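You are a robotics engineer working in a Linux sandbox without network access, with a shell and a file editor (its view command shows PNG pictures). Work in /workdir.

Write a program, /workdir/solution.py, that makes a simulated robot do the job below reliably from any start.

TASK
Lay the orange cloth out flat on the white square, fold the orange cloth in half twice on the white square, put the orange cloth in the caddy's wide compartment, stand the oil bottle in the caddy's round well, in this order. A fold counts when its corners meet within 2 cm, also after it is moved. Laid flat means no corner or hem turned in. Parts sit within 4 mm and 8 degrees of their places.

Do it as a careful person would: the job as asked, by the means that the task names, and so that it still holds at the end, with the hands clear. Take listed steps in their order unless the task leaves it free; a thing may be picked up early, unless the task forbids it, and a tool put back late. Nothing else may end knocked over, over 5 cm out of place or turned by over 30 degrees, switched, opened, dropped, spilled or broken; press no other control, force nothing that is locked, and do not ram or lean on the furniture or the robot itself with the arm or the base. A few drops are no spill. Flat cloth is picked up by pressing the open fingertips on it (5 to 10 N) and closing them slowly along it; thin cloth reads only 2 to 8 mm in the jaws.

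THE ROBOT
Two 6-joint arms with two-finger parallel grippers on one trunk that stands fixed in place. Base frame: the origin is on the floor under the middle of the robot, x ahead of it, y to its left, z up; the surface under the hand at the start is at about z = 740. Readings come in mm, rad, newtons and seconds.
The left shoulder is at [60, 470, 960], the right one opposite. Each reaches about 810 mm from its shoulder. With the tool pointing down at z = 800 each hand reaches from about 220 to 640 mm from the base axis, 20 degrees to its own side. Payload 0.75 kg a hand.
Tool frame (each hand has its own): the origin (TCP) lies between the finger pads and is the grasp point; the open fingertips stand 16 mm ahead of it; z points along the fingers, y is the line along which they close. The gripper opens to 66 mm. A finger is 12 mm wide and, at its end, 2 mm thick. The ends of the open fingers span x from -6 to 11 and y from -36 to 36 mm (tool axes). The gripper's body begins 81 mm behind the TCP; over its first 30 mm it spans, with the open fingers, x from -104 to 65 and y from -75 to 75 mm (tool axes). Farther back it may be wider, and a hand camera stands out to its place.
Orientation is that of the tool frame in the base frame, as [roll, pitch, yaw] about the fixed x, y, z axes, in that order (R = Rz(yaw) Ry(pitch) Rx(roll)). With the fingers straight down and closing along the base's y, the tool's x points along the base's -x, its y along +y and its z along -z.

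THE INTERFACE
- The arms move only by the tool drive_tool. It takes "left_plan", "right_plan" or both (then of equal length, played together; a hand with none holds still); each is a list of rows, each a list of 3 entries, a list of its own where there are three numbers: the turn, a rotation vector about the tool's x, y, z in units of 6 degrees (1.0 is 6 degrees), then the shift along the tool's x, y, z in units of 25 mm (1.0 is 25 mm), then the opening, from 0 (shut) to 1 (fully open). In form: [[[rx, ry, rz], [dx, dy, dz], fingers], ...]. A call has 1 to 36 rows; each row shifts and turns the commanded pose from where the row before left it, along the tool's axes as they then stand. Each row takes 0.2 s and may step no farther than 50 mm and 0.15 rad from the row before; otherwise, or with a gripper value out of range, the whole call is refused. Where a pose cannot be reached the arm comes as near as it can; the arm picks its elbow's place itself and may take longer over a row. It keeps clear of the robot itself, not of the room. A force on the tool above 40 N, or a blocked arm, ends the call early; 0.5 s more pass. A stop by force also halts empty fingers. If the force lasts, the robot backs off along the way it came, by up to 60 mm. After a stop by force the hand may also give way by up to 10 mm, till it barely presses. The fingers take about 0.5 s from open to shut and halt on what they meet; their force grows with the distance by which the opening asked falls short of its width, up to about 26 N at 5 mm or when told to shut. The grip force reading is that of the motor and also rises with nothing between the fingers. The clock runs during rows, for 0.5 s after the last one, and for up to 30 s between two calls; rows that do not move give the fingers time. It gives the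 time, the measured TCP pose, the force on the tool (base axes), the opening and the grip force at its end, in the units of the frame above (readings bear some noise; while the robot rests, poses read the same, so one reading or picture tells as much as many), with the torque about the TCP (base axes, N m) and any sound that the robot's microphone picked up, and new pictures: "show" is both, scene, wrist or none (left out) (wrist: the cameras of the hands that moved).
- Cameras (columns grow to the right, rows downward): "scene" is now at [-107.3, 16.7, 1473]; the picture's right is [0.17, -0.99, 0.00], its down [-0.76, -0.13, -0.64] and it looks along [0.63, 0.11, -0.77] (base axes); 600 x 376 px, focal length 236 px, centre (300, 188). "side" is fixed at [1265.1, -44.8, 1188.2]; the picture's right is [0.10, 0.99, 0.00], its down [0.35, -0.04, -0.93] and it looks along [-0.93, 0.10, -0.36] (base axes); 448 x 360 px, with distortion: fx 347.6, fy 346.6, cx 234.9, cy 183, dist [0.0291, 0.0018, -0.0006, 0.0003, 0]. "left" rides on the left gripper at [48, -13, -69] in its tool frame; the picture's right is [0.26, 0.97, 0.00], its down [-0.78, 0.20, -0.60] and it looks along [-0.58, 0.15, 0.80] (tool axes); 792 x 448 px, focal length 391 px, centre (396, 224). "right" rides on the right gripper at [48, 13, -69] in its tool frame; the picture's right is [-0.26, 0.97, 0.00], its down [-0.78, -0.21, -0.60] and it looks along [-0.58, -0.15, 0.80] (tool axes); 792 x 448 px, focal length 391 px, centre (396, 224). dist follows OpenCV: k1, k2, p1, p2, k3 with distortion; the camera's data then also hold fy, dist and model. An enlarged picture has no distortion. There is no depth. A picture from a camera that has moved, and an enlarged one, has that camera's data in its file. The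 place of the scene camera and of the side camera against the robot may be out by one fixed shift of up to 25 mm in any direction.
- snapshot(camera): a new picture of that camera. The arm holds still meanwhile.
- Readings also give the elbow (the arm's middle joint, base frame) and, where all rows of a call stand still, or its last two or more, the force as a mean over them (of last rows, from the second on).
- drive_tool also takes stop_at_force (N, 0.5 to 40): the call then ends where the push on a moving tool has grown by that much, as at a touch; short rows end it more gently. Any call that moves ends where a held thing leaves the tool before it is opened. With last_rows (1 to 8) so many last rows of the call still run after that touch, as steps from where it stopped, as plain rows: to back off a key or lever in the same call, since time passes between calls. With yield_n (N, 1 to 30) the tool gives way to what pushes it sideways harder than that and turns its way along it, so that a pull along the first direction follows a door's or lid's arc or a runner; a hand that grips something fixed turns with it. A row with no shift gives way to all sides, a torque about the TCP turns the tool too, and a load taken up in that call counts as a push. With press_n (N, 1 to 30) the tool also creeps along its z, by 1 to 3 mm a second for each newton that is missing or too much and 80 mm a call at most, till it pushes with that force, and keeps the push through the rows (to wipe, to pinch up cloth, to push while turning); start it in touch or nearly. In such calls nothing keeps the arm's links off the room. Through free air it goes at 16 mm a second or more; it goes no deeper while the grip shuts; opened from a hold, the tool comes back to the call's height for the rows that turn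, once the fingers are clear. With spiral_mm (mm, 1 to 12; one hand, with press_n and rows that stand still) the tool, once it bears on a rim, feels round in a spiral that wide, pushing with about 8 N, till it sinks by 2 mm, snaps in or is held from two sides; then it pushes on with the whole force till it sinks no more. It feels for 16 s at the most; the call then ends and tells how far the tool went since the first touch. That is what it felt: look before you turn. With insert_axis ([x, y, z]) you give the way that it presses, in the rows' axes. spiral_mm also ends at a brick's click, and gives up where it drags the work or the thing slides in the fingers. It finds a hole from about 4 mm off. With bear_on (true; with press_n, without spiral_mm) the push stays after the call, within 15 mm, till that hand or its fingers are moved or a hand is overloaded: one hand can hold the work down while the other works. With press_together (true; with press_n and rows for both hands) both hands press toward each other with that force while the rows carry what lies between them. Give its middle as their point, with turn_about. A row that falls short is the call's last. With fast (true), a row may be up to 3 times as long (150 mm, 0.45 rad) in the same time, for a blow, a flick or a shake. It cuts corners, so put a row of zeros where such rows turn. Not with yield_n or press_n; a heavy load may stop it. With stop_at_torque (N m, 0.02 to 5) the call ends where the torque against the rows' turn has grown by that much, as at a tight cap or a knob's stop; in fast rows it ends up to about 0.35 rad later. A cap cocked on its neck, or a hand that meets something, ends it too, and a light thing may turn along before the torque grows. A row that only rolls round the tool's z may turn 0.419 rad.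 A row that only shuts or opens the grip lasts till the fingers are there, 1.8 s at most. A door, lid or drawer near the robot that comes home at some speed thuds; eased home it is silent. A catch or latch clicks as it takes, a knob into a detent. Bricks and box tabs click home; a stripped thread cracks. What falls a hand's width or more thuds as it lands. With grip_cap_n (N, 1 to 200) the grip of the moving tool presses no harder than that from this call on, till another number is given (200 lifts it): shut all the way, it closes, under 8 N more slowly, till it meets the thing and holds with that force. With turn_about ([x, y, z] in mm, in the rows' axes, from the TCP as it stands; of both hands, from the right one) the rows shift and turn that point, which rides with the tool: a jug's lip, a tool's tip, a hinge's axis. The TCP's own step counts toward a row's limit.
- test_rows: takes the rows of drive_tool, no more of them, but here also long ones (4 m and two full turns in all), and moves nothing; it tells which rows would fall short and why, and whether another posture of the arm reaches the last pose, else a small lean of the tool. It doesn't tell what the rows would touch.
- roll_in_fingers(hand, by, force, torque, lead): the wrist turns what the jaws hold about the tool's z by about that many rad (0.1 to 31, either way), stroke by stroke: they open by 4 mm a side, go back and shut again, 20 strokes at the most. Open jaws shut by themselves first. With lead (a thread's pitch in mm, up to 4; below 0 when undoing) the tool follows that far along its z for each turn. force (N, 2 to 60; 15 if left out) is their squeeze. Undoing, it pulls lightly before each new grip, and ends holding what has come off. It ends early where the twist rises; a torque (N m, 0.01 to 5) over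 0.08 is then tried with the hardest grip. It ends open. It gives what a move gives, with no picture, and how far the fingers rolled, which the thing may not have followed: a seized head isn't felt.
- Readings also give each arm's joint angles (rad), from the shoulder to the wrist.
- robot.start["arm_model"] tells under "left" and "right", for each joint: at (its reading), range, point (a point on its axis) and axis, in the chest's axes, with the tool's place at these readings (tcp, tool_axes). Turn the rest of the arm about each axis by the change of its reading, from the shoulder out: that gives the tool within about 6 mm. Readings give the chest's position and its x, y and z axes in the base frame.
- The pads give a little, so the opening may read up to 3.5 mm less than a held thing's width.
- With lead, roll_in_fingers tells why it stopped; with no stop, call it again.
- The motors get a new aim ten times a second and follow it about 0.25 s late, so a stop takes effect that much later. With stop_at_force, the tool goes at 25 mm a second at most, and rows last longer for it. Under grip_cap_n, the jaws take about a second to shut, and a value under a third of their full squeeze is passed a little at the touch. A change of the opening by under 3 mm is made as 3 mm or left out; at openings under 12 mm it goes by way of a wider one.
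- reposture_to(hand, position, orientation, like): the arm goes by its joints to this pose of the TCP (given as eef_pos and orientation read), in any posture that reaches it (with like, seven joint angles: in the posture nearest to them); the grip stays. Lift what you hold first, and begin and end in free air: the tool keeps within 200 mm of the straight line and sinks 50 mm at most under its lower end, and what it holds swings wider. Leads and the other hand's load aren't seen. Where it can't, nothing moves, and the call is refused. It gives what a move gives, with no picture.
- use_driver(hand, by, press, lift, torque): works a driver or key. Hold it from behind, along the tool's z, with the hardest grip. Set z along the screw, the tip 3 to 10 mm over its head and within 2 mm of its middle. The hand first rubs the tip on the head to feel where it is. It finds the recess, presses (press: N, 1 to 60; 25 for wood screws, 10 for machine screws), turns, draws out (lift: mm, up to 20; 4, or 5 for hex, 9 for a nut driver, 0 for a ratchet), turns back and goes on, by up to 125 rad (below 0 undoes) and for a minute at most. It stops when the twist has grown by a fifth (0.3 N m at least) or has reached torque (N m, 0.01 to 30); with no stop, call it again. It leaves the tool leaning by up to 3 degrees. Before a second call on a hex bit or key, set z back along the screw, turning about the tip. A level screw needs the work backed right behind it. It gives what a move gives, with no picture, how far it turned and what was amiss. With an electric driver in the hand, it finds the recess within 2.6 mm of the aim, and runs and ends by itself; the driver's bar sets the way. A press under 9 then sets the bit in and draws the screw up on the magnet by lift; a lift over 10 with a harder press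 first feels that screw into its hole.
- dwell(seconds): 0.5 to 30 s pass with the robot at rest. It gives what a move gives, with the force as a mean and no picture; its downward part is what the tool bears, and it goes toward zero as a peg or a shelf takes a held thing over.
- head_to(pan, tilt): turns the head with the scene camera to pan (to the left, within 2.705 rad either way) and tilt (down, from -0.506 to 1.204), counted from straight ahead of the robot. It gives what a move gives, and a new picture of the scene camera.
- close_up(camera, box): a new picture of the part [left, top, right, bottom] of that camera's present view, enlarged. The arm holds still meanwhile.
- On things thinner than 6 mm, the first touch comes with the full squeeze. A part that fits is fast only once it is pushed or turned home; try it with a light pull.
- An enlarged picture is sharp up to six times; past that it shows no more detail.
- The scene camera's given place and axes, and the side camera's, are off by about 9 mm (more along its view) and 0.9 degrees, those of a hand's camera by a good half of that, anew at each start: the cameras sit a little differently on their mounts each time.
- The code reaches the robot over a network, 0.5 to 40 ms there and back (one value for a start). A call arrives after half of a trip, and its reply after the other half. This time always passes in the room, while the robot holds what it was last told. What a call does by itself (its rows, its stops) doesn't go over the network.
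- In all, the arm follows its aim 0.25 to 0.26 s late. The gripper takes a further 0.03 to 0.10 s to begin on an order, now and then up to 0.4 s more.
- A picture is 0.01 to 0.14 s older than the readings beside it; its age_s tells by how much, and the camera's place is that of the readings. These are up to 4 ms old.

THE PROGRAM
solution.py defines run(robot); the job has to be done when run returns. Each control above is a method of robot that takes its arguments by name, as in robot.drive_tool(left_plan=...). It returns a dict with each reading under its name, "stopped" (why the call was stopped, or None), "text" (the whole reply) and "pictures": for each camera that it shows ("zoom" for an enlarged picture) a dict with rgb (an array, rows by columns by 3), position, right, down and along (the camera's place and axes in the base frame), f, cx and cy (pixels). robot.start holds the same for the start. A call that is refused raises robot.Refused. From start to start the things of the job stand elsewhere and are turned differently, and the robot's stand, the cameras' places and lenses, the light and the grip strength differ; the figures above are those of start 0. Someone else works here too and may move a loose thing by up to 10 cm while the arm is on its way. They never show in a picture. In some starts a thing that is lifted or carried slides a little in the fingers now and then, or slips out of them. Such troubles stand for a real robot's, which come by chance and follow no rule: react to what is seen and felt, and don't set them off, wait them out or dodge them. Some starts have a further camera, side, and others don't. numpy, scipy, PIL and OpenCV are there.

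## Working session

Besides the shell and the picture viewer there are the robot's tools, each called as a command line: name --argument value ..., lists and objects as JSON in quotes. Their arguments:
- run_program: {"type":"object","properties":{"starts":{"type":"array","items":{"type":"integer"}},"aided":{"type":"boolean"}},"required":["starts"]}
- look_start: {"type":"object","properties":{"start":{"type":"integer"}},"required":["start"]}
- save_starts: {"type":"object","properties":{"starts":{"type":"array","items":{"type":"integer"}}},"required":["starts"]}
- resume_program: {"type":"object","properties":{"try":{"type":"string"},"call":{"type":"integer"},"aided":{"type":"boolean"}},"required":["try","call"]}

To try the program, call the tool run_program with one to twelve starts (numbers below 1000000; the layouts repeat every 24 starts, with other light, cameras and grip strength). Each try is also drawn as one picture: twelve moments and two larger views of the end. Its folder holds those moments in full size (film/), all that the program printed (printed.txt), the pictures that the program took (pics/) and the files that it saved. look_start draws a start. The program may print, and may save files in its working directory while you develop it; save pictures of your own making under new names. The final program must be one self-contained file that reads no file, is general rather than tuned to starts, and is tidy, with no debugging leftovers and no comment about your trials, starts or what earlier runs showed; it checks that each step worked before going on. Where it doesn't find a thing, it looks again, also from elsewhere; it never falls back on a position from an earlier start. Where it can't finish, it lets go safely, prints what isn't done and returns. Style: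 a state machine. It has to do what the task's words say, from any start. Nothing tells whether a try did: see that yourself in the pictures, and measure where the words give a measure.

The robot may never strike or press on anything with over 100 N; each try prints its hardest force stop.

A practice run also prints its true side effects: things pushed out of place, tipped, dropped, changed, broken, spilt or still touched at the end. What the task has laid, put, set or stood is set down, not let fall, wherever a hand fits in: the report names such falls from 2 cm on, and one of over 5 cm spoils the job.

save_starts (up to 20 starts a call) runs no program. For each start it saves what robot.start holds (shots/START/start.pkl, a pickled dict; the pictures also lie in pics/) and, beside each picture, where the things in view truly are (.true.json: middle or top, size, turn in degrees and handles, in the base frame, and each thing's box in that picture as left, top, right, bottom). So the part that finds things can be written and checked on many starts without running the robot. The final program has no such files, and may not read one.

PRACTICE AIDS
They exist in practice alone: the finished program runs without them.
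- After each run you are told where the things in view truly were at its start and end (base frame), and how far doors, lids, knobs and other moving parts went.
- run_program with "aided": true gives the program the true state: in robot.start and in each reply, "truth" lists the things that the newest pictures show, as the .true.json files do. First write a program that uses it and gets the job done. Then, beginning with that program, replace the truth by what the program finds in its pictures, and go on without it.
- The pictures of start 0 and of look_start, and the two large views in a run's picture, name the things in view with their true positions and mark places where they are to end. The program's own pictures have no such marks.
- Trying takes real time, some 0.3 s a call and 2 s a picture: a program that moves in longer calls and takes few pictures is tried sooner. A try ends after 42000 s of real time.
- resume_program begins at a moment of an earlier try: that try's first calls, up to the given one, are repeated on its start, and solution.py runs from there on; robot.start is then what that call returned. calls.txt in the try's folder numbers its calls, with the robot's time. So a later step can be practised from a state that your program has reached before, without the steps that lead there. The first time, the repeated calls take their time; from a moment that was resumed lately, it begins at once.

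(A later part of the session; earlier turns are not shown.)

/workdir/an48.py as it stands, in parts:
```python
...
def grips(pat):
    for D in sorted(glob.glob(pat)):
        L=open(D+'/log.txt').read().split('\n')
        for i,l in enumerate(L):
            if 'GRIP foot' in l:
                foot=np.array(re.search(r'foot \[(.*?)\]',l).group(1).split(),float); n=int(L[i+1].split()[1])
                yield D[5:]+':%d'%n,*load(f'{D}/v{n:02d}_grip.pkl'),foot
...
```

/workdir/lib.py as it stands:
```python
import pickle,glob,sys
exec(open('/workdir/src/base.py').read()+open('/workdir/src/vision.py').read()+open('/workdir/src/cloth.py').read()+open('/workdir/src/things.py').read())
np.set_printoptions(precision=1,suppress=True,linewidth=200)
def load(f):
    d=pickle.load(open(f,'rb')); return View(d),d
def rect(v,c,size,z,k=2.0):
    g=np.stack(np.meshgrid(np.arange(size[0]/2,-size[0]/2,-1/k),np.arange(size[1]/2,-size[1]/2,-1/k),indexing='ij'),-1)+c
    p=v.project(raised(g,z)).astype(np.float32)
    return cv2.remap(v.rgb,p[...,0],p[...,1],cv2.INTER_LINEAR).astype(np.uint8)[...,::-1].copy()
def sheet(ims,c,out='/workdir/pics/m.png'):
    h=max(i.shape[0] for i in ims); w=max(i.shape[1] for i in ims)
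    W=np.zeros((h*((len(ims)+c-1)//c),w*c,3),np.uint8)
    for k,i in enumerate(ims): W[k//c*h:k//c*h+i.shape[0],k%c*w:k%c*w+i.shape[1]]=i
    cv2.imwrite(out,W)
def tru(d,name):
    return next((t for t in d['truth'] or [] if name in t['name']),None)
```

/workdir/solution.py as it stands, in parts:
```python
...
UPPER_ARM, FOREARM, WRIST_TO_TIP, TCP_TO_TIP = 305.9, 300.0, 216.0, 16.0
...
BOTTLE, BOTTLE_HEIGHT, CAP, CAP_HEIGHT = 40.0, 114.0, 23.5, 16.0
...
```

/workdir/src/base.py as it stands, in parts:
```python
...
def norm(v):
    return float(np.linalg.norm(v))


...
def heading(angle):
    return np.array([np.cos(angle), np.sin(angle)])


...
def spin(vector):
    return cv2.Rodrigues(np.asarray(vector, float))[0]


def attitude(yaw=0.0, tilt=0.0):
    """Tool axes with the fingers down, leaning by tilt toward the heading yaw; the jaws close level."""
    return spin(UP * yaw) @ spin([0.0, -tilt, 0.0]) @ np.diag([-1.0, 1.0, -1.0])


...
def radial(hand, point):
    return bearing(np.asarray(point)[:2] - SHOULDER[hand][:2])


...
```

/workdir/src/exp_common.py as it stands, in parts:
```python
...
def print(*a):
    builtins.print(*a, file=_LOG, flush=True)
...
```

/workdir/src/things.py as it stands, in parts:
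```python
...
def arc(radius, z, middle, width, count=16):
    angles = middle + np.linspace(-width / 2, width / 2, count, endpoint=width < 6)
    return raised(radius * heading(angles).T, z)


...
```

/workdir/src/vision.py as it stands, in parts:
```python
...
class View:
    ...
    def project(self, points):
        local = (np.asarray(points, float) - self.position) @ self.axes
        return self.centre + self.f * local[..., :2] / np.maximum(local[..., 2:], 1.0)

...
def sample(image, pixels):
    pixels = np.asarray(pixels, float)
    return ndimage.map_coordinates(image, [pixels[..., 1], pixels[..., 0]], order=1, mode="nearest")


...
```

```bash
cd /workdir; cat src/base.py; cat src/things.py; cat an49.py
```

```text
"""Lay a cloth flat, fold it twice, put it in a caddy and stand a bottle in the caddy's well.

Lengths are in mm and angles in rad, in the base frame. A pose is (tip, axes): the point between
the fingertips and the tool's axes as columns.
"""
import collections
import copy
import itertools
import re

import cv2
import numpy as np
from scipy import ndimage, optimize
from scipy.spatial.transform import Rotation

HANDS = ("left", "right")
SIDE = {"left": 1.0, "right": -1.0}
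OTHER = {"left": "right", "right": "left"}
SHOULDER = {hand: np.array([60.0, 470.0 * SIDE[hand], 960.0]) for hand in HANDS}
UPPER_ARM, FOREARM, WRIST_TO_TIP, TCP_TO_TIP = 305.9, 300.0, 216.0, 16.0
WRIST_REACH, TIP_REACH = 586.0, 772.0
LOWEST_ELBOW = (302.0, 47.0)
FRICTION = np.array([1.5, 3.3, 5.9, 3.2, 2.8, 3.1]) / 1000
LOADED_FRICTION = np.array([0.0, 9.7, 0.0, 0.0, 0.0, 0.0]) / 1000
SAG = np.array([0.0, 20.2, 12.9, 0.0, 0.0, 0.0]) / 1000
COMPLIANCE = np.array([0.0, 2.2, 3.0, 0.0, 12.0, 0.0]) / 1e6  # rad per N mm
REVERSAL = np.array([1.0, 3.0, 3.0, 3.0, 3.0, 3.0]) / 1000
FULL_OPEN = 66.0
FINGER_CORNERS = np.array([[8.3, -33.8, 0.0], [8.3, 33.8, 0.0]])
STAND_FRONT, STAND_TOP = 208.0, 833.0
UP = np.array([0.0, 0.0, 1.0])

TABLE = 740.0
TABLE_FRONT, TABLE_RIGHT = 300.0, 550.0  # from the middle of the white square
SQUARE = 380.0
CLOTH = 300.0
CADDY_TOP, CADDY_FLOOR = TABLE + 40.0, TABLE + 6.0
COMPARTMENT = np.array([196.0, 190.0])
WELL, WELL_TO_COMPARTMENT = 41.5, 126.5
BOTTLE, BOTTLE_HEIGHT, CAP, CAP_HEIGHT = 40.0, 114.0, 23.5, 16.0


# ---------------------------------------------------------------- geometry

def norm(v):
    return float(np.linalg.norm(v))


def unit(v):
    return np.asarray(v, float) / (norm(v) + 1e-12)


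def heading(angle):
    return np.array([np.cos(angle), np.sin(angle)])


def bearing(v):
    return float(np.arctan2(v[1], v[0]))


def wrapped(angle, period=2 * np.pi):
    return (angle + period / 2) % period - period / 2


def cross2(a, b):
    return a[..., 0] * b[..., 1] - a[..., 1] * b[..., 0]


def turned(points, angle):
    c, s = np.cos(angle), np.sin(angle)
    return np.asarray(points, float) @ np.array([[c, s], [-s, c]])


def raised(points, z):
    points = np.asarray(points, float)[..., :2]
    return np.concatenate([points, np.full_like(points[..., :1], z)], -1)


def rectangle(middle, size, yaw=0.0):
    return middle[:2] + turned(np.array([[-0.5, -0.5], [0.5, -0.5], [0.5, 0.5], [-0.5, 0.5]]) * size, yaw)


def spin(vector):
    return cv2.Rodrigues(np.asarray(vector, float))[0]


def attitude(yaw=0.0, tilt=0.0):
    """Tool axes with the fingers down, leaning by tilt toward the heading yaw; the jaws close level."""
    return spin(UP * yaw) @ spin([0.0, -tilt, 0.0]) @ np.diag([-1.0, 1.0, -1.0])


# ---------------------------------------------------------------- the arms

def radial(hand, point):
    return bearing(np.asarray(point)[:2] - SHOULDER[hand][:2])


def extension(hand, tip, axes):
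    """How far the arm is stretched; low poses count for more, since the elbow stays above the shoulder."""
    wrist = tip - WRIST_TO_TIP * axes[:, 2] - SHOULDER[hand]
    from_elbow = np.hypot(max(norm(wrist[:2]) - LOWEST_ELBOW[0], 0.0), min(wrist[2] - LOWEST_ELBOW[1], 0.0))
    return max(norm(wrist), WRIST_REACH + from_elbow - (FOREARM - 8.0))


def joint_lines(hand, tip, axes):
    """A point on each joint's axis, and the axis, with the elbow up."""
    shoulder, wrist = SHOULDER[hand], tip - WRIST_TO_TIP * axes[:, 2]
    along, length = unit(wrist - shoulder), norm(wrist - shoulder)
    across = unit(np.cross(UP, along))
    foot = (UPPER_ARM ** 2 - FOREARM ** 2 + length ** 2) / (2 * length)
    elbow = shoulder + foot * along + np.sqrt(max(UPPER_ARM ** 2 - foot ** 2, 0.0)) * np.cross(along, across)
    forearm = unit(wrist - elbow)
    return ([shoulder, shoulder, elbow, wrist, wrist, wrist],
            [UP, across, across, forearm, unit(np.cross(forearm, axes[:, 2])), axes[:, 2]])


def wrist_bend(hand, tip, axes):
    """How far the tool is bent from the forearm's line, below zero if upward; at zero the wrist locks."""
    _, lines = joint_lines(hand, tip, axes)
    normal = np.cross(lines[3], axes[:, 2])
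    return float(np.sign(normal @ lines[1]) * np.arctan2(norm(normal), lines[3] @ axes[:, 2]))


def wrist_roll(hand, tip, axes):
    """The angle of the last joint, which can't pass half a turn."""
    bend = joint_lines(hand, tip, axes)[1][4]
    return float(np.arctan2(np.cross(axes[:, 1], bend) @ axes[:, 2], bend @ axes[:, 1]))


def swing_and_twist(hand, before, after):
    """The swing of the tool's z and the twist about it from one pose to another, the way round that the wrist can go."""
    normal = np.cross(before[1][:, 2], after[1][:, 2])
    swing = unit(normal) * np.arctan2(norm(normal), before[1][:, 2] @ after[1][:, 2])
    swung = spin(swing) @ before[1]
    twist = bearing(swung.T @ after[1][:, 0])
    roll = wrist_roll(hand, *before)
    roll += wrapped(wrist_roll(hand, after[0], swung) - roll) - twist
    return swing, twist + 2 * np.pi * np.round(roll / (2 * np.pi))


def displaced(lines, offsets, tip, axes):
    """The pose after each joint has turned by its offset."""
    for point, axis, angle in list(zip(*lines, offsets))[::-1]:
        turn = spin(axis * angle)
        tip, axes = point + turn @ (tip - point), turn @ axes
    return tip, axes


def within_reach(hand, tip, axes):
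    """The axes, leant away from the shoulder or toward it just as far as the arm needs."""
    across = raised(heading(radial(hand, tip) + np.pi / 2), 0.0)
    for _ in range(180):
        if extension(hand, tip, axes) <= WRIST_REACH:
            break
        axes = spin(-0.01 * across) @ axes
    for _ in range(90):
        back = spin(0.01 * across) @ axes
        if wrist_bend(hand, tip, axes) >= 0.3 or extension(hand, tip, back) > WRIST_REACH:
            break
        axes = back
    return axes


def lean_from(partner, place, yaw):
    """The tilt that keeps a hand's body clear of the other hand."""
    if partner is None:
        return 0.0
    toward = partner[:2] - place[:2]
    return float(heading(yaw) @ unit(toward) * np.interp(norm(toward), [220.0, 310.0], [0.45, 0.0]))


def level_attitude(hand, tip, yaw, partner=None):
    """The most upright (yaw, tilt) with level jaws, as near to yaw as the arm reaches; or None."""
    outward = radial(hand, tip)
    wanted = wrapped(yaw - outward, np.pi)
    for share in np.linspace(1.0, 0.0, 11):
        swing = wanted * share
        for tilt in np.arange(max(0.0, lean_from(partner, tip, outward + swing)), 0.81, 0.02):
            if extension(hand, tip, attitude(outward + swing, tilt)) <= WRIST_REACH - 3:
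                if abs(np.sin(swing)) * np.sin(tilt) < 0.3:
                    return outward + swing, tilt
                break
    return None


def joint_turns(lines, before, after):
    """How far each joint turns on a short way between two poses."""
    effect = np.array([np.append(np.cross(axis, after[0] - point), 200 * axis) for point, axis in zip(*lines)]).T
    change = np.append(after[0] - before[0], 200 * Rotation.from_matrix(after[1] @ before[1].T).as_rotvec())
    return np.linalg.solve(effect.T @ effect + 25 * np.eye(6), effect.T @ change)


def levers(lines, place):
    """For each joint, the lever of a downward force at this place."""
    return np.array([axis @ np.cross(place - point, -UP) for point, axis in zip(*lines)])


def joint_lag(lines, tip, axes, trend, push):
    """How far each joint rests from its command: by weight, by friction against its trend (-1 to 1) and by a push down."""
    load = levers(lines, tip - 120 * axes[:, 2]) / 500
    return SAG * load - trend * (FRICTION + LOADED_FRICTION * load) - push * COMPLIANCE * levers(lines, tip)


class Arms:
    """Drives both hands to true poses, allowing for the joints' offsets, sag and friction."""

    def __init__(self, robot):
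        self.robot = robot
        self.last = robot.start
        self.offsets = {hand: np.zeros(6) for hand in HANDS}
        self.trend = {hand: np.zeros(6) for hand in HANDS}
        self.opening = {hand: self.width(hand) if self.width(hand) > 12 else 0.0 for hand in HANDS}
        self.sent, self.aims = {}, {}
        for hand in HANDS:
            self.take_over(hand)

    def take_over(self, hand):
        """Rows are relative to the robot's own command; this makes that command known, as after a stop."""
        tip, axes = self.pose(hand)
        self.trend[hand] = np.zeros(6)
        for retreat in (0.0, 20.0):
            self.aims[hand] = tip + retreat * unit(SHOULDER[hand] - tip), axes
            self.sent[hand] = sent_tip, sent_axes = self.command(hand, self.aims[hand], self.trend[hand], 0.0)
            try:
                self.last = self.robot.reposture_to(
                    hand=hand, position=(sent_tip - TCP_TO_TIP * sent_axes[:, 2]).tolist(),
                    orientation=Rotation.from_matrix(sent_axes).as_euler("xyz").tolist(), like=self.last[hand + "_joint angles"])
                return
            except self.robot.Refused:
                continue
        self.sent[hand], self.aims[hand] = self.reading(hand), self.pose(hand)

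    def command(self, hand, pose, trend, push):
        """What the robot has to be told for the tool to come to rest in this true pose."""
        lines = joint_lines(hand, *pose)
        return displaced(lines, -self.offsets[hand] - joint_lag(lines, *pose, trend, push), *pose)

    def reading(self, hand):
        axes = Rotation.from_euler("xyz", self.last[hand + "_orientation"]).as_matrix()
        return np.array(self.last[hand + "_eef_pos"]) + TCP_TO_TIP * axes[:, 2], axes

    def pose(self, hand):
        reading = self.reading(hand)
        return displaced(joint_lines(hand, *reading), self.offsets[hand], *reading)

    def aim(self, hand):
        return self.aims[hand]

    def miss(self, hand):
        return self.pose(hand)[0] - self.aims[hand][0]

    def width(self, hand):
        return self.last[hand + "_grip_width"]

    def rows(self, hand, track):
        """The rows for a track, the command and trend that they end with, and whether they fell behind."""
        rows, behind = [], False
        (tip, axes), before, trend = self.sent[hand], self.aims[hand], self.trend[hand]
        for *wanted, opening, push in track:
            lines = joint_lines(hand, *wanted)
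            trend = np.clip(trend + joint_turns(lines, before, wanted) / REVERSAL, -1, 1)
            if push:
                trend[1:3] = np.sign(levers(lines, wanted[0])[1:3])
            new_tip, new_axes = self.command(hand, wanted, trend, push)
            shift = axes.T @ (new_tip - TCP_TO_TIP * new_axes[:, 2] - tip + TCP_TO_TIP * axes[:, 2])
            turn = Rotation.from_matrix(axes.T @ new_axes).as_rotvec()
            behind = norm(shift) > 50.0 or norm(turn) > 0.152
            shift = shift * min(1.0, 49.5 / (norm(shift) + 1e-9)) * (norm(shift) > 0.02)
            turn = turn * min(1.0, 0.148 / (norm(turn) + 1e-9)) * (norm(turn) > 1e-4)
            rows.append([(np.degrees(turn) / 6).tolist(), (shift / 25).tolist(),
                         float(np.clip(opening / FULL_OPEN, 0, 1))])
            new_axes = axes @ spin(turn)
            tip, axes = tip + axes @ shift + TCP_TO_TIP * (new_axes[:, 2] - axes[:, 2]), new_axes
            before = wanted
        return rows, (tip, axes), trend, behind

    def play(self, tracks, through_slips=True, **options):
        """Plays a (tip, axes, opening, downward push) for each row and hand. False if something cut it short.

        Thin cloth that settles in the jaws reads like a slip, so the caller checks whether it is really gone.
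        """
        count = len(next(iter(tracks.values())))
        first, spare = 0, 3
        while first < count:
            plans = {hand: self.rows(hand, track[first:first + 36]) for hand, track in tracks.items()}
            if spare and count - first < 36 and any(plan[3] for plan in plans.values()):
                tracks = {hand: track + track[-1:] for hand, track in tracks.items()}
                count, spare = count + 1, spare - 1
                continue
            self.last = self.robot.drive_tool(**{hand + "_plan": plans[hand][0] for hand in plans}, **options)
            stopped = self.last["stopped"] or ""
            cut = bool(stopped) or "out of reach" in self.last["text"]
            for hand, (rows, end, trend, _) in plans.items():
                self.sent[hand], self.trend[hand], self.opening[hand] = end, trend, rows[-1][2] * FULL_OPEN
                self.aims[hand] = tracks[hand][first + len(rows) - 1][:2]
            for hand in HANDS if cut else ():
                self.take_over(hand)
            slip = re.search(r"row (\d+).*left the tool", stopped)
            if cut and not (slip and through_slips):
                return False
            first += int(slip.group(1)) if slip else 36
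        return True

    def move(self, paths, speed=220.0, push=0.0, **options):
        """Moves hands together through equally many waypoints (tip, axes, opening); None keeps a value."""
        now = {hand: (*self.aim(hand), self.opening[hand]) for hand in paths}
        tracks = {hand: [] for hand in paths}
        for points in zip(*paths.values()):
            goals, turns, count = {}, {}, 1.0
            for hand, point in zip(paths, points):
                tip, axes, opening = (old if new is None else new
                                      for old, new in zip(now[hand], (*point, None, None)))
                tip = tip - unit(tip - SHOULDER[hand]) * max(0.0, norm(tip - SHOULDER[hand]) - TIP_REACH)
                goals[hand] = (tip, within_reach(hand, tip, axes), opening)
                turns[hand] = swing_and_twist(hand, now[hand][:2], goals[hand][:2])
                count = max(count, norm(tip - now[hand][0]) / (0.2 * speed), norm(np.append(*turns[hand])) / 0.135)
            for share in np.linspace(0, 1, int(np.ceil(count - 1e-6)) + 1)[1:]:
                for hand in paths:
                    tip = now[hand][0] + share * (goals[hand][0] - now[hand][0])
                    swing, twist = turns[hand]
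                    axes = within_reach(hand, tip, spin(share * swing) @ now[hand][1] @ spin(share * twist * UP))
                    opening = goals[hand][2]
                    if opening > 12:
                        opening = max(12.0, now[hand][2] + share * (opening - now[hand][2]))
                    tracks[hand].append((tip, axes, opening, push))
            now = goals
        return self.play(tracks, **options)

    def rest(self, hands, rows=1, **options):
        return self.play({hand: [(*self.aim(hand), self.opening[hand], 0.0)] * rows for hand in hands}, **options)


# ---------------------------------------------------------------- the caddy and the bottle

def arc(radius, z, middle, width, count=16):
    angles = middle + np.linspace(-width / 2, width / 2, count, endpoint=width < 6)
    return raised(radius * heading(angles).T, z)


def edge_contrast(view, image, edge, places, gap):
    """For each place, how much higher the image is inside each point of edge(gap) than outside it."""
    inner, outer = (sample(image, view.project(raised(places, 0.0)[..., None, :] + edge(d))) for d in (-gap, gap))
    return inner - outer


def best_place(score, around, reach):
    """The place within reach where score(places, gap) peaks, searched ever finer, and its score."""
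    peak = 0.0
    for step, gap in ((2.5, 3.0), (0.7, 1.6), (0.2, 0.9)):
        marks = np.arange(-reach, reach + step / 2, step)
        places = around + np.stack(np.meshgrid(marks, marks), -1).reshape(-1, 2)
        scores = score(places, gap)
        around, reach, peak = places[np.argmax(scores)], 2 * step, max(peak, scores.max())
    return around, peak


def find_well(view, around, reach):
    """The middle of the well's rim: a round hole, darker than the wood all round it."""
    rgb = cv2.GaussianBlur(view.rgb, (0, 0), 0.8)
    dark = -np.log(rgb[..., 1] + 10)

    def score(places, gap):
        contrast = edge_contrast(view, dark, lambda d: arc(WELL / 2 + d, CADDY_TOP, 0.0, 2 * np.pi, 24), places, gap)
        return np.clip(contrast, -0.5, 0.5).mean(1) if gap > 2 else np.clip(contrast, -0.5, 0.9).mean(1)

    place, peak = best_place(score, around, reach)
    return place if peak > 0.33 else None


def caddy_yaw(view, well):
    """The heading from the compartment to the well, from the compartment's rim."""
    light = np.log(cv2.GaussianBlur(view.rgb[..., 1], (0, 0), 0.8) + 10)
    along = np.linspace(-0.45, 0.45, 30)

    def contrast(yaw):
        total = 0.0
        for middle, outward in (((COMPARTMENT[0] / 2, 0), (1, 0)), ((0, COMPARTMENT[1] / 2), (0, 1)),
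                                ((0, -COMPARTMENT[1] / 2), (0, -1))):
            edge = np.add(middle, along[:, None] * turned(outward, np.pi / 2) * COMPARTMENT) - [WELL_TO_COMPARTMENT, 0]
            inner, outer = (sample(light, view.project(raised(well + turned(edge + d * np.array(outward), yaw), CADDY_TOP)))
                            for d in (-2.5, 2.5))
            total += np.clip(outer - inner, -0.3, 0.3).mean()
        return total

    yaws = np.arange(-0.8, 0.8, 0.01)
    return float(yaws[np.argmax(ndimage.uniform_filter1d([contrast(yaw) for yaw in yaws], 3))])


def covered_floor(view, well, yaw):
    """The middles of those ninths of the compartment's central part that are redder than the caddy's wood."""
    logs = np.log(cv2.GaussianBlur(view.rgb, (0, 0), 0.8) + 6)
    red = logs[..., 0] - logs[..., 1]

    def redness(offset, size, z):
        return np.median(red[view.region(raised(rectangle(well + turned(offset, yaw), size, yaw), z))])

    wood = redness([0.0, -60.0], (36.0, 60.0), CADDY_TOP)
    offsets = [(ahead - WELL_TO_COMPARTMENT, left) for ahead in (-36.0, 0.0, 36.0) for left in (-36.0, 0.0, 36.0)]
    return [well + turned(offset, yaw) for offset in offsets if redness(offset, 36.0, CADDY_FLOOR + 5) > wood + 0.06]


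def greyness(view):
    rgb = cv2.GaussianBlur(view.rgb, (0, 0), 0.8)
    colour = rgb[..., 0] - rgb[..., 2]
    return np.interp(colour / max(np.percentile(colour, 75), 10.0), [0.15, 0.6], [1.0, 0.0])


def cap_edge(away, foot):
    """The outline of the bottle's cap for a camera that looks along the heading away."""
    return lambda d: np.vstack([arc(CAP / 2 + d, foot + BOTTLE_HEIGHT, away, np.pi),
                                arc(CAP / 2 + d, foot + BOTTLE_HEIGHT - CAP_HEIGHT, away + np.pi, np.pi)])


def find_bottle(view, around, reach, foot=TABLE, with_body=True):
    """Where the bottle stands, from the outlines of its grey cap and its brown body."""
    grey, brown = greyness(view), np.interp(warmth(cv2.GaussianBlur(view.rgb, (0, 0), 0.8)), [0.35, 0.6], [0.0, 1.0])
    away = bearing(around - view.position[:2])

    def body(d):
        return np.vstack([arc(BOTTLE / 2 + d, foot + height, away, np.pi, 2) for height in (4, 10, 16, 22, 28, 80)])

    def score(places, gap):
        fit = edge_contrast(view, grey, cap_edge(away, foot), places, gap).mean(1)
        if with_body:
            fit = np.sqrt(np.maximum(fit, 0) * np.maximum(edge_contrast(view, brown, body, places, gap).mean(1), 0))
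        return fit

    place, peak = best_place(score, around, reach)
    return place if peak > 0.45 else None


def bottle_slide(view, foot):
    """How far the cap is below where it would be with the bottle's foot in this place; or None."""
    grey, away = greyness(view), bearing(foot[:2] - view.position[:2])
    slides = np.arange(-8.0, 30.0)
    fits = ndimage.uniform_filter1d([edge_contrast(view, grey, cap_edge(away, foot[2] - slide), foot, 2.5).mean()
                                     for slide in slides], 3)
    return float(slides[np.argmax(fits)]) if fits.max() > 0.45 else None
from an48 import *
import time
exec(open('src/grip.py').read())
np.set_printoptions(precision=2)
last=None
for name,v,d,foot in list(grips('runs/04[45]_start*')):
    pose=d['hands']['left'][:2]; k=name.split(':')[0]
    if k!=last:
        yaw=radial('left',foot); up=pose[1].T@UP; tilt=float(np.arctan2(-up[0],-up[2])); tilt=float(np.arcsin(pose[1][:2,2]@heading(yaw)))
        g=BottleGrip(pose[1].T@(foot-pose[0]),tilt,0); g.note(v,pose); last=k
    else:
        t=time.time(); m=g.motion(v,pose); print(name,'tilt %.2f'%g.tilt,g.offset,m,'fit %.2f'%g.fit,'%.1fs'%(time.time()-t), m is not None and g.moved(*m)[0]-g.offset)
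```

```bash
cd /workdir; cat an48.py; python3 an49.py; cat src/job_look.py
```

```text
# overlay of bottle rings on grip pictures
from lib import *
import re
def grips(pat):
    for D in sorted(glob.glob(pat)):
        L=open(D+'/log.txt').read().split('\n')
        for i,l in enumerate(L):
            if 'GRIP foot' in l:
                foot=np.array(re.search(r'foot \[(.*?)\]',l).group(1).split(),float); n=int(L[i+1].split()[1])
                yield D[5:]+':%d'%n,*load(f'{D}/v{n:02d}_grip.pkl'),foot
if __name__=='__main__':
  ims=[]
  for name,v,d,foot in list(grips('runs/045_start*'))[0:24:4]:
    im=np.ascontiguousarray(v.rgb.astype(np.uint8)[...,::-1]); away=bearing(foot[:2]-v.position[:2])
    for r,z in ((20,0),(20,20),(20,40),(20,60),(20,70),(20,80),(11.75,98),(11.75,114)):
        P=foot+raised(r*heading(away+np.pi+np.linspace(-1.4,1.4,30)).T,z)
        cv2.polylines(im,[v.project(P).round().astype(np.int32)],False,(0,255,0),1)
    ims.append(im[:,150:600])
  sheet(ims,3)
044_start30:31 tilt 0.17 [14.94  0.05 58.06] [0.24 0.2  0.  ] fit 0.95 0.5s [-0.23  0.    0.28]
044_start31:31 tilt 0.17 [10.38  0.03 56.95] [ 0.63 -0.01  0.  ] fit 0.92 0.4s [-0.05  0.    0.64]
044_start33:44 tilt 0.19 [14.86 -0.02 57.84] [0.23 0.24 0.  ] fit 0.97 0.4s [-0.27  0.    0.29]
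044_start34:44 tilt 0.45 [33.91 -0.03 55.  ] [1.21 0.09 0.01] fit 0.89 0.6s [-0.29  0.    1.51]
044_start35:30 tilt 0.17 [13.57  0.01 60.96] [-0.38  0.04 -0.  ] fit 0.95 0.4s [ 0.01  0.   -0.39]
044_start36:45 tilt 0.45 [33.03  0.04 52.22] [ 0.03 -0.03 -0.  ] fit 0.90 0.5s [0.05 0.   0.01]
044_start38:23 tilt 0.17 [12.62  0.01 59.18] [0.26 0.38 0.  ] fit 0.96 0.4s [-0.45  0.    0.35]
044_start39:26 tilt 0.17 [10.33  0.04 60.38] [-0.31  0.16 -0.  ] fit 0.95 0.7s [ 0.03  0.   -0.32]
044_start45:32 tilt 0.17 [15.92 -0.   72.8 ] [-0.03  0.24 -0.  ] fit 0.99 0.4s [-0.14  0.   -0.01]
044_start46:22 tilt 0.17 [13.56  0.01 58.81] [ 0.35  0.19 -0.  ] fit 0.96 0.4s [-0.07  0.    0.37]
045_start24:37 tilt 0.18 [12.43 -0.04 58.66] [0.13 0.2  0.  ] fit 0.94 0.5s [-0.2   0.    0.16]
045_start25:30 tilt 0.17 [13.2   0.03 57.16] [0.25 0.32 0.  ] fit 0.95 0.4s [-0.39  0.    0.32]
045_start26:32 tilt 0.17 [13.88 -0.03 57.67] [-0.55  0.19 -0.01] fit 0.95 0.5s [ 0.21  0.   -0.61]
045_start27:29 tilt 0.17 [15.58 -0.04 55.73] [ 1.86 -0.6   0.01] fit 0.96 0.6s [0.36 0.   1.87]
045_start28:31 tilt 0.17 [12.37  0.   58.25] [-1.13  0.65 -0.01] fit 0.95 0.6s [-0.24  0.   -1.11]
045_start32:32 tilt 0.17 [10.69 -0.02 58.68] [ 2.94 -7.12  0.05] fit 0.78 0.8s [3.81 0.   2.54]
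045_start37:43 tilt 0.23 [15.46 -0.04 57.65] [ 0.41  0.21 -0.  ] fit 0.94 0.4s [0.01 0.   0.42]
045_start40:25 tilt 0.17 [12.91  0.03 58.43] [0.24 0.02 0.  ] fit 0.97 0.4s [0.   0.   0.24]
045_start41:29 tilt 0.17 [12.54  0.01 60.73] [0.05 0.2  0.  ] fit 0.97 0.4s [-0.22  0.    0.09]
045_start42:29 tilt 0.43 [27.75 -0.05 54.25] [ 0.28  0.19 -0.  ] fit 0.84 0.4s [0.03 0.   0.3 ]
045_start43:24 tilt 0.17 [13.3   0.05 56.04] [ 0.54  0.19 -0.  ] fit 0.97 0.4s [-0.02  0.    0.55]
045_start47:30 tilt 0.39 [32.28  0.09 68.15] [ 1.42 -0.64  0.01] fit 0.96 0.7s [0.39 0.   1.39]
045_start47:31 tilt 0.39 [32.28  0.09 68.15] [ -1.89 -17.61   0.12] fit 0.93 1.0s [ 7.11  0.   -3.14]
045_start47:32 tilt 0.39 [32.28  0.09 68.15] [-10.01 -36.17   0.25] fit 0.84 1.3s [14.32  0.   -9.02]
045_start47:33 tilt 0.39 [32.28  0.09 68.15] None fit 0.39 0.9s False


# ---------------------------------------------------------------- the job

NEAR, FAR = (3, 0), (2, 1)  # the corners for the left and the right hand
TIME_LIMIT = 1500.0  # seconds
TURNED_IN = 9.5  # a corner that looks cut off by more is folded
CURLED = 4.3  # a near corner that looks cut off by more points up


class Job:
    """A state machine: each state is a method that acts, checks the outcome and gives the next state, or None."""

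    STEPS = ("lay the cloth flat on the square", "fold it in half twice", "put it in the caddy", "stand the bottle in the well")
    HEAD_POSES = ((0.0, 0.85), (-0.25, 0.95), (0.25, 0.75))

    def __init__(self, robot):
        self.robot = robot
        self.arms = Arms(robot)
        self.eyes = Eyes(robot, self.arms)
        self.handler = Handler(self.arms)
        self.done = [False] * len(self.STEPS)
        self.spent = collections.Counter()
        self.random = np.random.default_rng(0)
        self.square, self.view, self.cloth = None, None, None
        self.well, self.caddy_yaw, self.grip = None, 0.0, None
        self.just_held, self.flaps, self.cuts = [], [], None
        self.spine_end, self.inset = None, 0.0

    def run(self):
        state = self.find_square
        while state and (self.arms.last["time_s"] < TIME_LIMIT or self.done[1]):
            try:
                state = state()
            except self.robot.Refused:
                state = self.start_over if self.spend("refusal", 3) else None
        try:
            self.free_hands()
            self.step_aside()
            self.park(["right"])
        except self.robot.Refused:
            print("Not done: take the hands clear")
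        for step, done in zip(self.STEPS, self.done):
            if not done:
                print("Not done:", step)

    def spend(self, what, most):
        """Counts an attempt; False once there have been too many."""
        self.spent[what] += 1
        return self.spent[what] <= most

    def free_hands(self):
        if self.grip:
            self.leave_bottle()
        if self.handler.held:
            self.handler.let_go(list(self.handler.held))

    def start_over(self):
        for hand in HANDS:
            self.arms.take_over(hand)
        self.free_hands()
        return self.find_square if self.square is None else self.take_bottle if self.done[2] else self.survey

    # ------------------------------------------------------------ moving about and looking

    def park(self, hands=HANDS, wide=True):
        """Lifts the hands and takes them to the sides, out of the scene camera's way."""
        paths = {}
        for hand in hands:
            tip, axes = self.arms.aim(hand)
            place = np.array([340.0, 470.0 * SIDE[hand], 1010.0])
            if not wide:
                place = np.array([np.clip(tip[0], 330.0, 520.0), self.square[1] + 250.0 * SIDE[hand], 900.0])
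                place[1] = SIDE[hand] * max(SIDE[hand] * place[1], 230.0)
            if norm(tip - place) > 30:
                paths[hand] = [(raised(tip, max(tip[2], 840.0)), axes), (place, attitude(-0.3 * SIDE[hand]), 36.0)]
        if paths:
            self.arms.move(paths, speed=240)

    def step_aside(self):
        """Takes the left hand out of the view of the caddy and the bottle."""
        tip, axes = self.arms.aim("left")
        place = np.array([290.0, 610.0, 1030.0])
        if norm(tip - place) > 30:
            self.arms.move({"left": [(raised(tip, max(tip[2], 930.0)), axes), (place, attitude(0.5))]}, speed=240)

    def find_square(self):
        """Finds the white square, and from the hands' pictures of it how the arms and cameras truly sit."""
        self.park()
        self.eyes.turn_head(*self.HEAD_POSES[self.spent["square"]])
        middle = rough_square(self.eyes.scene(raised(rectangle(np.array([520.0, 20.0]), (680, 800)), TABLE)))
        if middle is not None:
            scene = self.eyes.scene(raised(rectangle(middle, SQUARE + 130), TABLE))
            self.square = self.eyes.calibrate(middle, scene, self.shots_around(middle))
        if self.square is not None:
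            return self.take_tip
        return self.find_square if self.spend("square", len(self.HEAD_POSES) - 1) else None

    def shots_around(self, middle):
        shots = {hand: [] for hand in HANDS}
        for around, distance, height in ((1.6, 370, 260), (2.4, 270, 330), (1.4, 250, 280), (1.8, 220, 180)):
            paths = {}
            for hand in HANDS:
                tip = raised(middle + distance * heading(SIDE[hand] * around), TABLE + height + 20 * self.spent["square"])
                tip[0] = np.clip(tip[0], 290.0, 560.0)
                toward = middle - tip[:2]
                paths[hand] = [(tip, attitude(bearing(toward), np.arctan2(norm(toward), height) - 0.42), FULL_OPEN)]
            self.arms.move(paths, speed=240)
            self.arms.rest(HANDS, show="wrist")
            for hand in HANDS:
                shots[hand].append(self.eyes.raw_wrist(hand))
        return shots

    def see_cloth(self):
        zone = rectangle(self.square + [0, -170], (680, 820))
        outline = orange_outline(self.eyes.scene(raised(zone, TABLE)), self.square)
        if outline is not None:
            low, high = outline.points.min(0), outline.points.max(0)
            zone = rectangle((low + high) / 2, np.maximum(high - low + 70, (200, 460)))
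            self.view = self.eyes.scene(raised(zone, TABLE))
            outline = orange_outline(self.view, self.square) or outline
        self.cloth = outline
        return outline

    def look_down(self, hand, place, back, z, tilt):
        """A hand's picture from above a place."""
        yaw = radial(hand, place)
        spot, tip = place - back * heading(yaw), self.arms.aim(hand)[0]
        height = max(z, TABLE + BOTTLE_HEIGHT + 45)
        self.arms.move({hand: [(raised(tip, max(tip[2], height)),),
                               (raised(spot, height), attitude(yaw, tilt), FULL_OPEN), (raised(spot, z),)]})
        self.arms.rest([hand], show="wrist")
        return self.eyes.wrist(hand)

    def caddy_views(self):
        """Pictures of the caddy and the bottle: the scene camera's, and as long as more are wanted, the left hand's."""
        self.step_aside()
        yield self.see_caddy()
        for offset in ((20, 420), (100, 300), (-60, 560)):
            view = self.look_down("left", self.square + offset, 0.0, TABLE + 300, 0.55)
            self.note_caddy(view)
            yield view
        self.step_aside()

    def see_caddy(self):
        view = self.eyes.scene(raised(rectangle(self.square + [20, 420], (520, 560)), CADDY_TOP))
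        self.note_caddy(view)
        return view

    def note_caddy(self, view):
        """Finds the well and the caddy's heading; a well that is hidden keeps its last place."""
        well = find_well(view, self.square + [100, 330], 140)
        if well is not None:
            self.well, self.caddy_yaw = well, caddy_yaw(view, well)

    def find_caddy(self):
        return any(self.well is not None for _ in self.caddy_views())

    def on_table(self, pinch):
        offset = pinch.middle - self.square
        return bool(pinch.stance) and offset[0] > 14 - TABLE_FRONT and offset[1] > 14 - TABLE_RIGHT
```

```bash
cd /workdir; cat > src/grip.py <<'EOF'


class BottleGrip:
    """How the bottle sits in the left hand, and how that hand's camera corrects the well's place.

    Offset is the bottle's foot in the tool frame, and tilt the tool's tilt at which the bottle is upright.
    The camera's first picture of the held bottle shows later how it has moved between the pads.
    """

    def __init__(self, foot, tilt, well_error, view, pose):
        self.first = pose[1].T @ (foot - pose[0]) * [1, 0, 1], tilt
        self.offset, self.tilt = self.first
        self.well_error = well_error
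        self.label = {blur: self.labels(view, pose, [(0.0, 0.0, 0.0)], blur)[0] for blur in (2.0, 1.0)}

    def foot(self, tip, axes):
        return tip + axes @ self.offset

    def pose(self, foot, lean):
        axes = attitude(radial("left", foot), self.tilt + lean)
        return foot - axes @ self.offset, axes

    def moved(self, slide, shift, swing):
        """The offset and tilt after the bottle has slid down, shifted across and swung between the pads."""
        offset, tilt = self.first
        pad = np.array([0.0, 0.0, -0.5 * TCP_TO_TIP])
        return pad + spin([0.0, swing, 0.0]) @ (offset - pad + [shift, 0.0, -slide] @ attitude(0.0, tilt)), tilt + swing

    def labels(self, view, pose, motions, blur):
        """For each motion, the normalised picture of the bottle's label and shoulder, unrolled."""
        heights = np.arange(34.0, 104.0, blur)
        radii = np.interp(heights, [84.0, 98.0], [BOTTLE / 2, CAP / 2])
        skin = np.array([arc(radius, z, np.pi, 1.7, 20) for radius, z in zip(radii, heights)])
        points = np.array([offset + skin @ attitude(0.0, tilt) for offset, tilt in itertools.starmap(self.moved, motions)])
        light = cv2.GaussianBlur(np.sqrt(view.rgb.mean(-1)), (0, 0), 2.0 * blur)
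        labels = sample(light, view.project(pose[0] + points @ pose[1].T))
        labels = (labels - ndimage.uniform_filter1d(labels, int(12 / blur) | 1, axis=1)).reshape(len(motions), -1)
        return labels / (np.linalg.norm(labels, axis=1, keepdims=True) + 1e-9)

    def follow(self, view, pose):
        """Takes over the way in which the bottle now sits. False if it isn't recognised."""
        def misfit(motions, blur):
            shift_beyond_slide = np.maximum(np.abs(motions[:, 1]) - 0.6 * np.abs(motions[:, 0]), 0.0)
            return (shift_beyond_slide / 16) ** 2 - self.labels(view, pose, motions, blur) @ self.label[blur]

        scale = np.array([1.0, 1.0, 0.03])
        grid = np.array(list(itertools.product(np.arange(-6.0, 28.0, 2.0), np.arange(-9.0, 10.0, 3.0), np.arange(-0.4, 0.41, 0.08))))
        best = grid[np.argmin(misfit(grid, 2.0))] / scale
        fit = optimize.minimize(lambda motion: misfit(motion[None] * scale, 1.0)[0], best, method="Nelder-Mead",
                                options={"initial_simplex": best + np.eye(4, 3), "xatol": 0.1, "fatol": 0.002})
        if fit.fun < -0.5:
            self.offset, self.tilt = self.moved(*fit.x * scale)
        return fit.fun < -0.5
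EOF
cat > an50.py <<'EOF'
from an48 import *
import time
src=open('src/grip.py').read().replace("        if fit.fun < -0.5:","        self.dbg = fit.x*scale, fit.fun\n        if fit.fun < -0.5:")
exec(src)
np.set_printoptions(precision=2,suppress=True)
last=None
for name,v,d,foot in list(grips('runs/04[45]_start*')):
    pose=d['hands']['left'][:2]; k=name.split(':')[0]
    if k!=last:
        yaw=radial('left',foot); tilt=float(np.arcsin(pose[1][:2,2]@heading(yaw)))
        g=BottleGrip(foot,tilt,0,v,pose); last=k
    else:
        t=time.time(); m=g.follow(v,pose); print(name,'tilt %.2f'%g.tilt,g.offset-g.first[0],m,g.dbg,'%.1fs'%(time.time()-t))
EOF
python3 an50.py; grep -n "take_bottle" runs/045_start47/log.txt | head -3; sed -n '/## take_bottle/,$p' runs/045_start47/log.txt | cut -c1-200 | head -50
```

```text
044_start30:31 tilt 0.17 [0.08 0.   0.12] True (array([0.14, 0.24, 0.  ]), np.float64(-0.9559420321117111)) 0.5s
044_start31:31 tilt 0.17 [0.01 0.   0.4 ] True (array([0.4 , 0.12, 0.  ]), np.float64(-0.9207002520561218)) 0.5s
044_start33:44 tilt 0.19 [-0.24  0.   -0.02] True (array([-0.06,  0.2 , -0.  ]), np.float64(-0.9704414374800872)) 0.4s
044_start34:44 tilt 0.47 [0.56 0.   1.34] True (array([1.51, 1.85, 0.02]), np.float64(-0.889290115225355)) 0.9s
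044_start35:30 tilt 0.17 [-0.16  0.   -0.52] True (array([-0.55, -0.23, -0.  ]), np.float64(-0.9525812864303589)) 0.6s
044_start36:45 tilt 0.45 [ 0.09  0.   -0.04] True (array([ 0. , -0.1, -0. ]), np.float64(-0.9023785736150678)) 0.5s
044_start38:23 tilt 0.18 [-0.25  0.    0.66] True (array([0.61, 0.77, 0.01]), np.float64(-0.9601788271266295)) 0.7s
044_start39:26 tilt 0.17 [ 0.23  0.   -0.17] True (array([-0.13, -0.26,  0.  ]), np.float64(-0.9439337018956838)) 0.5s
044_start45:32 tilt 0.17 [-0.2   0.   -0.81] True (array([-0.84, -0.38, -0.01]), np.float64(-0.9895374178886414)) 0.7s
044_start46:22 tilt 0.18 [0.12 0.   1.01] True (array([1.02, 0.35, 0.  ]), np.float64(-0.9750692844390869)) 0.5s
045_start24:37 tilt 0.17 [-0.4   0.   -0.74] True (array([-0.8 , -0.22, -0.01]), np.float64(-0.95516437292099)) 0.6s
045_start25:30 tilt 0.18 [-0.16  0.    1.35] True (array([1.31, 1.01, 0.01]), np.float64(-0.9685654417384751)) 0.6s
045_start26:32 tilt 0.16 [ 0.37  0.   -0.54] True (array([-0.48, -0.79, -0.01]), np.float64(-0.9516934730014533)) 0.7s
045_start27:29 tilt 0.18 [0.37 0.   1.84] True (array([1.91, 0.5 , 0.01]), np.float64(-0.9622066020965576)) 0.6s
045_start28:31 tilt 0.17 [-0.24  0.   -1.14] True (array([-1.17, -0.59, -0.01]), np.float64(-0.9497817754745483)) 0.6s
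045_start32:32 tilt 0.26 [4.91 0.   5.89] True (array([6.61, 2.74, 0.09]), np.float64(-0.7449243068695068)) 0.3s
045_start37:43 tilt 0.23 [0.17 0.   0.44] True (array([ 0.47, -0.  ,  0.  ]), np.float64(-0.9379809498786926)) 0.5s
045_start40:25 tilt 0.17 [0.01 0.   0.23] True (array([0.23, 0.05, 0.  ]), np.float64(-0.971855103969574)) 0.4s
045_start41:29 tilt 0.17 [-0.22  0.    0.11] True (array([0.07, 0.32, 0.  ]), np.float64(-0.9698351019698854)) 0.4s
045_start42:29 tilt 0.43 [-0.03  0.    0.31] True (array([ 0.27, -0.02, -0.  ]), np.float64(-0.8399338722229004)) 0.5s
045_start43:24 tilt 0.18 [0.17 0.   0.8 ] True (array([0.83, 0.15, 0.  ]), np.float64(-0.9721338152885437)) 0.5s
045_start47:30 tilt 0.40 [0.44 0.   1.45] True (array([1.52, 1.02, 0.01]), np.float64(-0.9643214646931377)) 0.6s
045_start47:31 tilt 0.49 [ 6.43  0.   -3.65] True (array([-0.52,  1.45,  0.11]), np.float64(-0.915369232033225)) 0.5s
045_start47:32 tilt 0.62 [13.06  0.   -9.49] True (array([-2.1 ,  2.68,  0.23]), np.float64(-0.815352927159269)) 0.5s
045_start47:33 tilt 0.69 [ 16.55   0.   -13.31] True (array([-3.16,  3.67,  0.31]), np.float64(-0.7019971638073639)) 0.5s
164:## take_bottle 223.3 call 147
165:LOOK 27 caddy_take_bottle None [[643, 270, 756], [652, 291, 749], [641, 267, 748], [644, 270, 755]] (0.27, 771.0) real 1820
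167:  look_down<take_bottle    t=226.9 | l [652.1 358.3 857.5] lag[-1.  -1.3 -0.5] F[ 2 -1  4] w66.0
## take_bottle 223.3 call 147
LOOK 27 caddy_take_bottle None [[643, 270, 756], [652, 291, 749], [641, 267, 748], [644, 270, 755]] (0.27, 771.0) real 1820
   well [ 98.4 330.3] yaw 0.01 covered 9
  look_down<take_bottle    t=226.9 | l [652.1 358.3 857.5] lag[-1.  -1.3 -0.5] F[ 2 -1  4] w66.0
  look_down<take_bottle    t=227.6 | l [652.4 358.2 856.4] lag[-0.7 -1.4 -1.6] F[ 1 -1  3] w66.0
  look_down<take_bottle    t=229.3 | l [560.9 508.2 884.5] lag[-0.3  1.9 -3.5] F[3 0 4] w66.0
  look_down<take_bottle    t=230.0 | l [560.9 508.2 884.4] lag[-0.3  1.9 -3.6] F[-1  0  3] w66.0
  take_bottle<<module>     t=233.0 | l [570.5 507.4 798.4] lag[ 1.1  0.6 -1.6] F[-6 -1  2] w37.2
## carry_bottle 233.0 call 153
  move_bottle<carry_bottle t=236.1 | l [680.1 502.7 810.1] lag[-2.3  0.  -2.3] F[-18  -1   1] w37.2
LOOK 28 caddy_carry_bottle None [[643, 270, 756], [652, 291, 749], [641, 267, 748], [644, 270, 755]] (0.27, 771.0) real 1854
   well [ 98.2 330.9] yaw 0.01 covered 9
  move_bottle<carry_bottle t=237.5 | l [679.5 502.5 848.3] lag[-2.8 -0.2 -8.1] F[ 2  0 -9] w37.2
  watch_grip<watch_grip    t=238.2 | l [679.6 502.4 848.7] lag[-2.8 -0.3 -7.7] F[ 2  1 -8] w37.2
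   GRIP foot [675.4 501.8 773.4] changed [ 6.4  0.1 15.7] slide 0.0 None
LOOK 29 grip None None None real 1861
  move_bottle<carry_bottle t=241.5 | l [687.2 349.7 870.4] lag[-2.8 -2.7 -3. ] F[-21   4  -2] w37.2
  watch_grip<watch_grip    t=242.2 | l [689.2 349.  870. ] lag[-0.8 -3.3 -3.4] F[ 9 -2  2] w37.2
   GRIP foot [686.1 349.6 794.6] changed [0. 0. 0.] slide 1.0 None
LOOK 30 grip None None None real 1874
## insert_bottle 242.2 call 159
  move_bottle<insert_bottle t=243.4 | l [669.5 352.6 859.7] lag[-1.5 -3.3 -5.1] F[17 -3 -5] w37.2
  move_bottle<insert_bottle t=244.8 | l [668.9 357.8 855.6] lag[ 0.4 -1.7  0.8] F[14 -4 -3] w37.2
  move_bottle<insert_bottle t=247.1 | l [691.7 354.9 850.7] lag[ 0.2 -0.4  3.3] F[-20   3   2] w37.2
  move_bottle<insert_bottle t=248.4 | l [701.2 351.7 848.5] lag[ 9.7 -3.7 25.2] F[ 8 -2 17] w37.2
  move_bottle<insert_bottle t=249.9 | l [688.7 355.3 869.5] lag[-2.8 -0.1 -6.9] F[ 2  0 -8] w37.2
  watch_grip<watch_grip    t=250.6 | l [688.9 355.3 870.5] lag[-2.6 -0.  -5.9] F[ 0  0 -8] w37.2
   GRIP foot [685.1 355.8 795.1] changed [0. 0. 0.] slide None None
LOOK 31 grip None None None real 1909
## insert_bottle 250.6 call 165
  move_bottle<insert_bottle t=251.8 | l [668.3 357.2 860.2] lag[-0.8 -0.4 -4.7] F[17 -2 -6] w37.2
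  move_bottle<insert_bottle t=253.1 | l [664.  357.4 853. ] lag[-2.  -1.3 -1.8] F[13 -3 -3] w37.2
  move_bottle<insert_bottle t=255.4 | l [688.6 353.6 850.2] lag[-0.4 -0.8  2.8] F[-18   4   2] w37.2
  move_bottle<insert_bottle t=256.7 | l [698.5 352.6 848.2] lag[ 9.5 -1.8 24.8] F[ 6 -2 17] w37.2
  move_bottle<insert_bottle t=258.2 | l [687.8 353.8 869.8] lag[-1.2 -0.6 -6.6] F[ 3 -1 -8] w37.2
  watch_grip<watch_grip    t=258.9 | l [687.8 353.8 870.3] lag[-1.2 -0.6 -6.1] F[ 3  0 -8] w37.2
   GRIP foot [683.8 354.6 795. ] changed [0. 0. 0.] slide None None
LOOK 32 grip None None None real 1937
## insert_bottle 258.9 call 171
  move_bottle<insert_bottle t=260.3 | l [669.  355.3 861. ] lag[-0.3  0.2 -3.8] F[17 -2 -5] w37.2
  move_bottle<insert_bottle t=261.6 | l [664.6 355.4 852.1] lag[-1.1 -0.3 -2.8] F[15 -2 -4] w37.2
  move_bottle<insert_bottle t=263.9 | l [689.1 351.2 850.3] lag[ 0.4 -0.1  2.9] F[-17   3   1] w37.2
  move_bottle<insert_bottle t=265.2 | l [698.3 350.5 848.4] lag[ 9.6 -0.8 25. ] F[ 7  0 16] w37.2
  move_bottle<insert_bottle t=266.7 | l [686.9 351.8 868.9] lag[-1.8  0.5 -7.5] F[ 4  0 -9] w37.2
  watch_grip<watch_grip    t=267.4 | l [687.2 351.5 870.2] lag[-1.5  0.2 -6.2] F[ 4 -1 -8] w37.2
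   GRIP foot [683.5 352.3 794.8] changed [0. 0. 0.] slide None None
LOOK 33 grip None None None real 1968
  move_bottle<insert_bottle t=271.1 | l [681.  502.  875.2] lag[-1.2 -0.6 -5.2] F[23  1 -3] w37.2
## leave_bottle 271.1 call 178
  STOP drive_tool stopped in row 17 (left hand): the force on the tool changed by as much as was asked; the commanded pose now lies on the row's line, as far along as the tool got []
```

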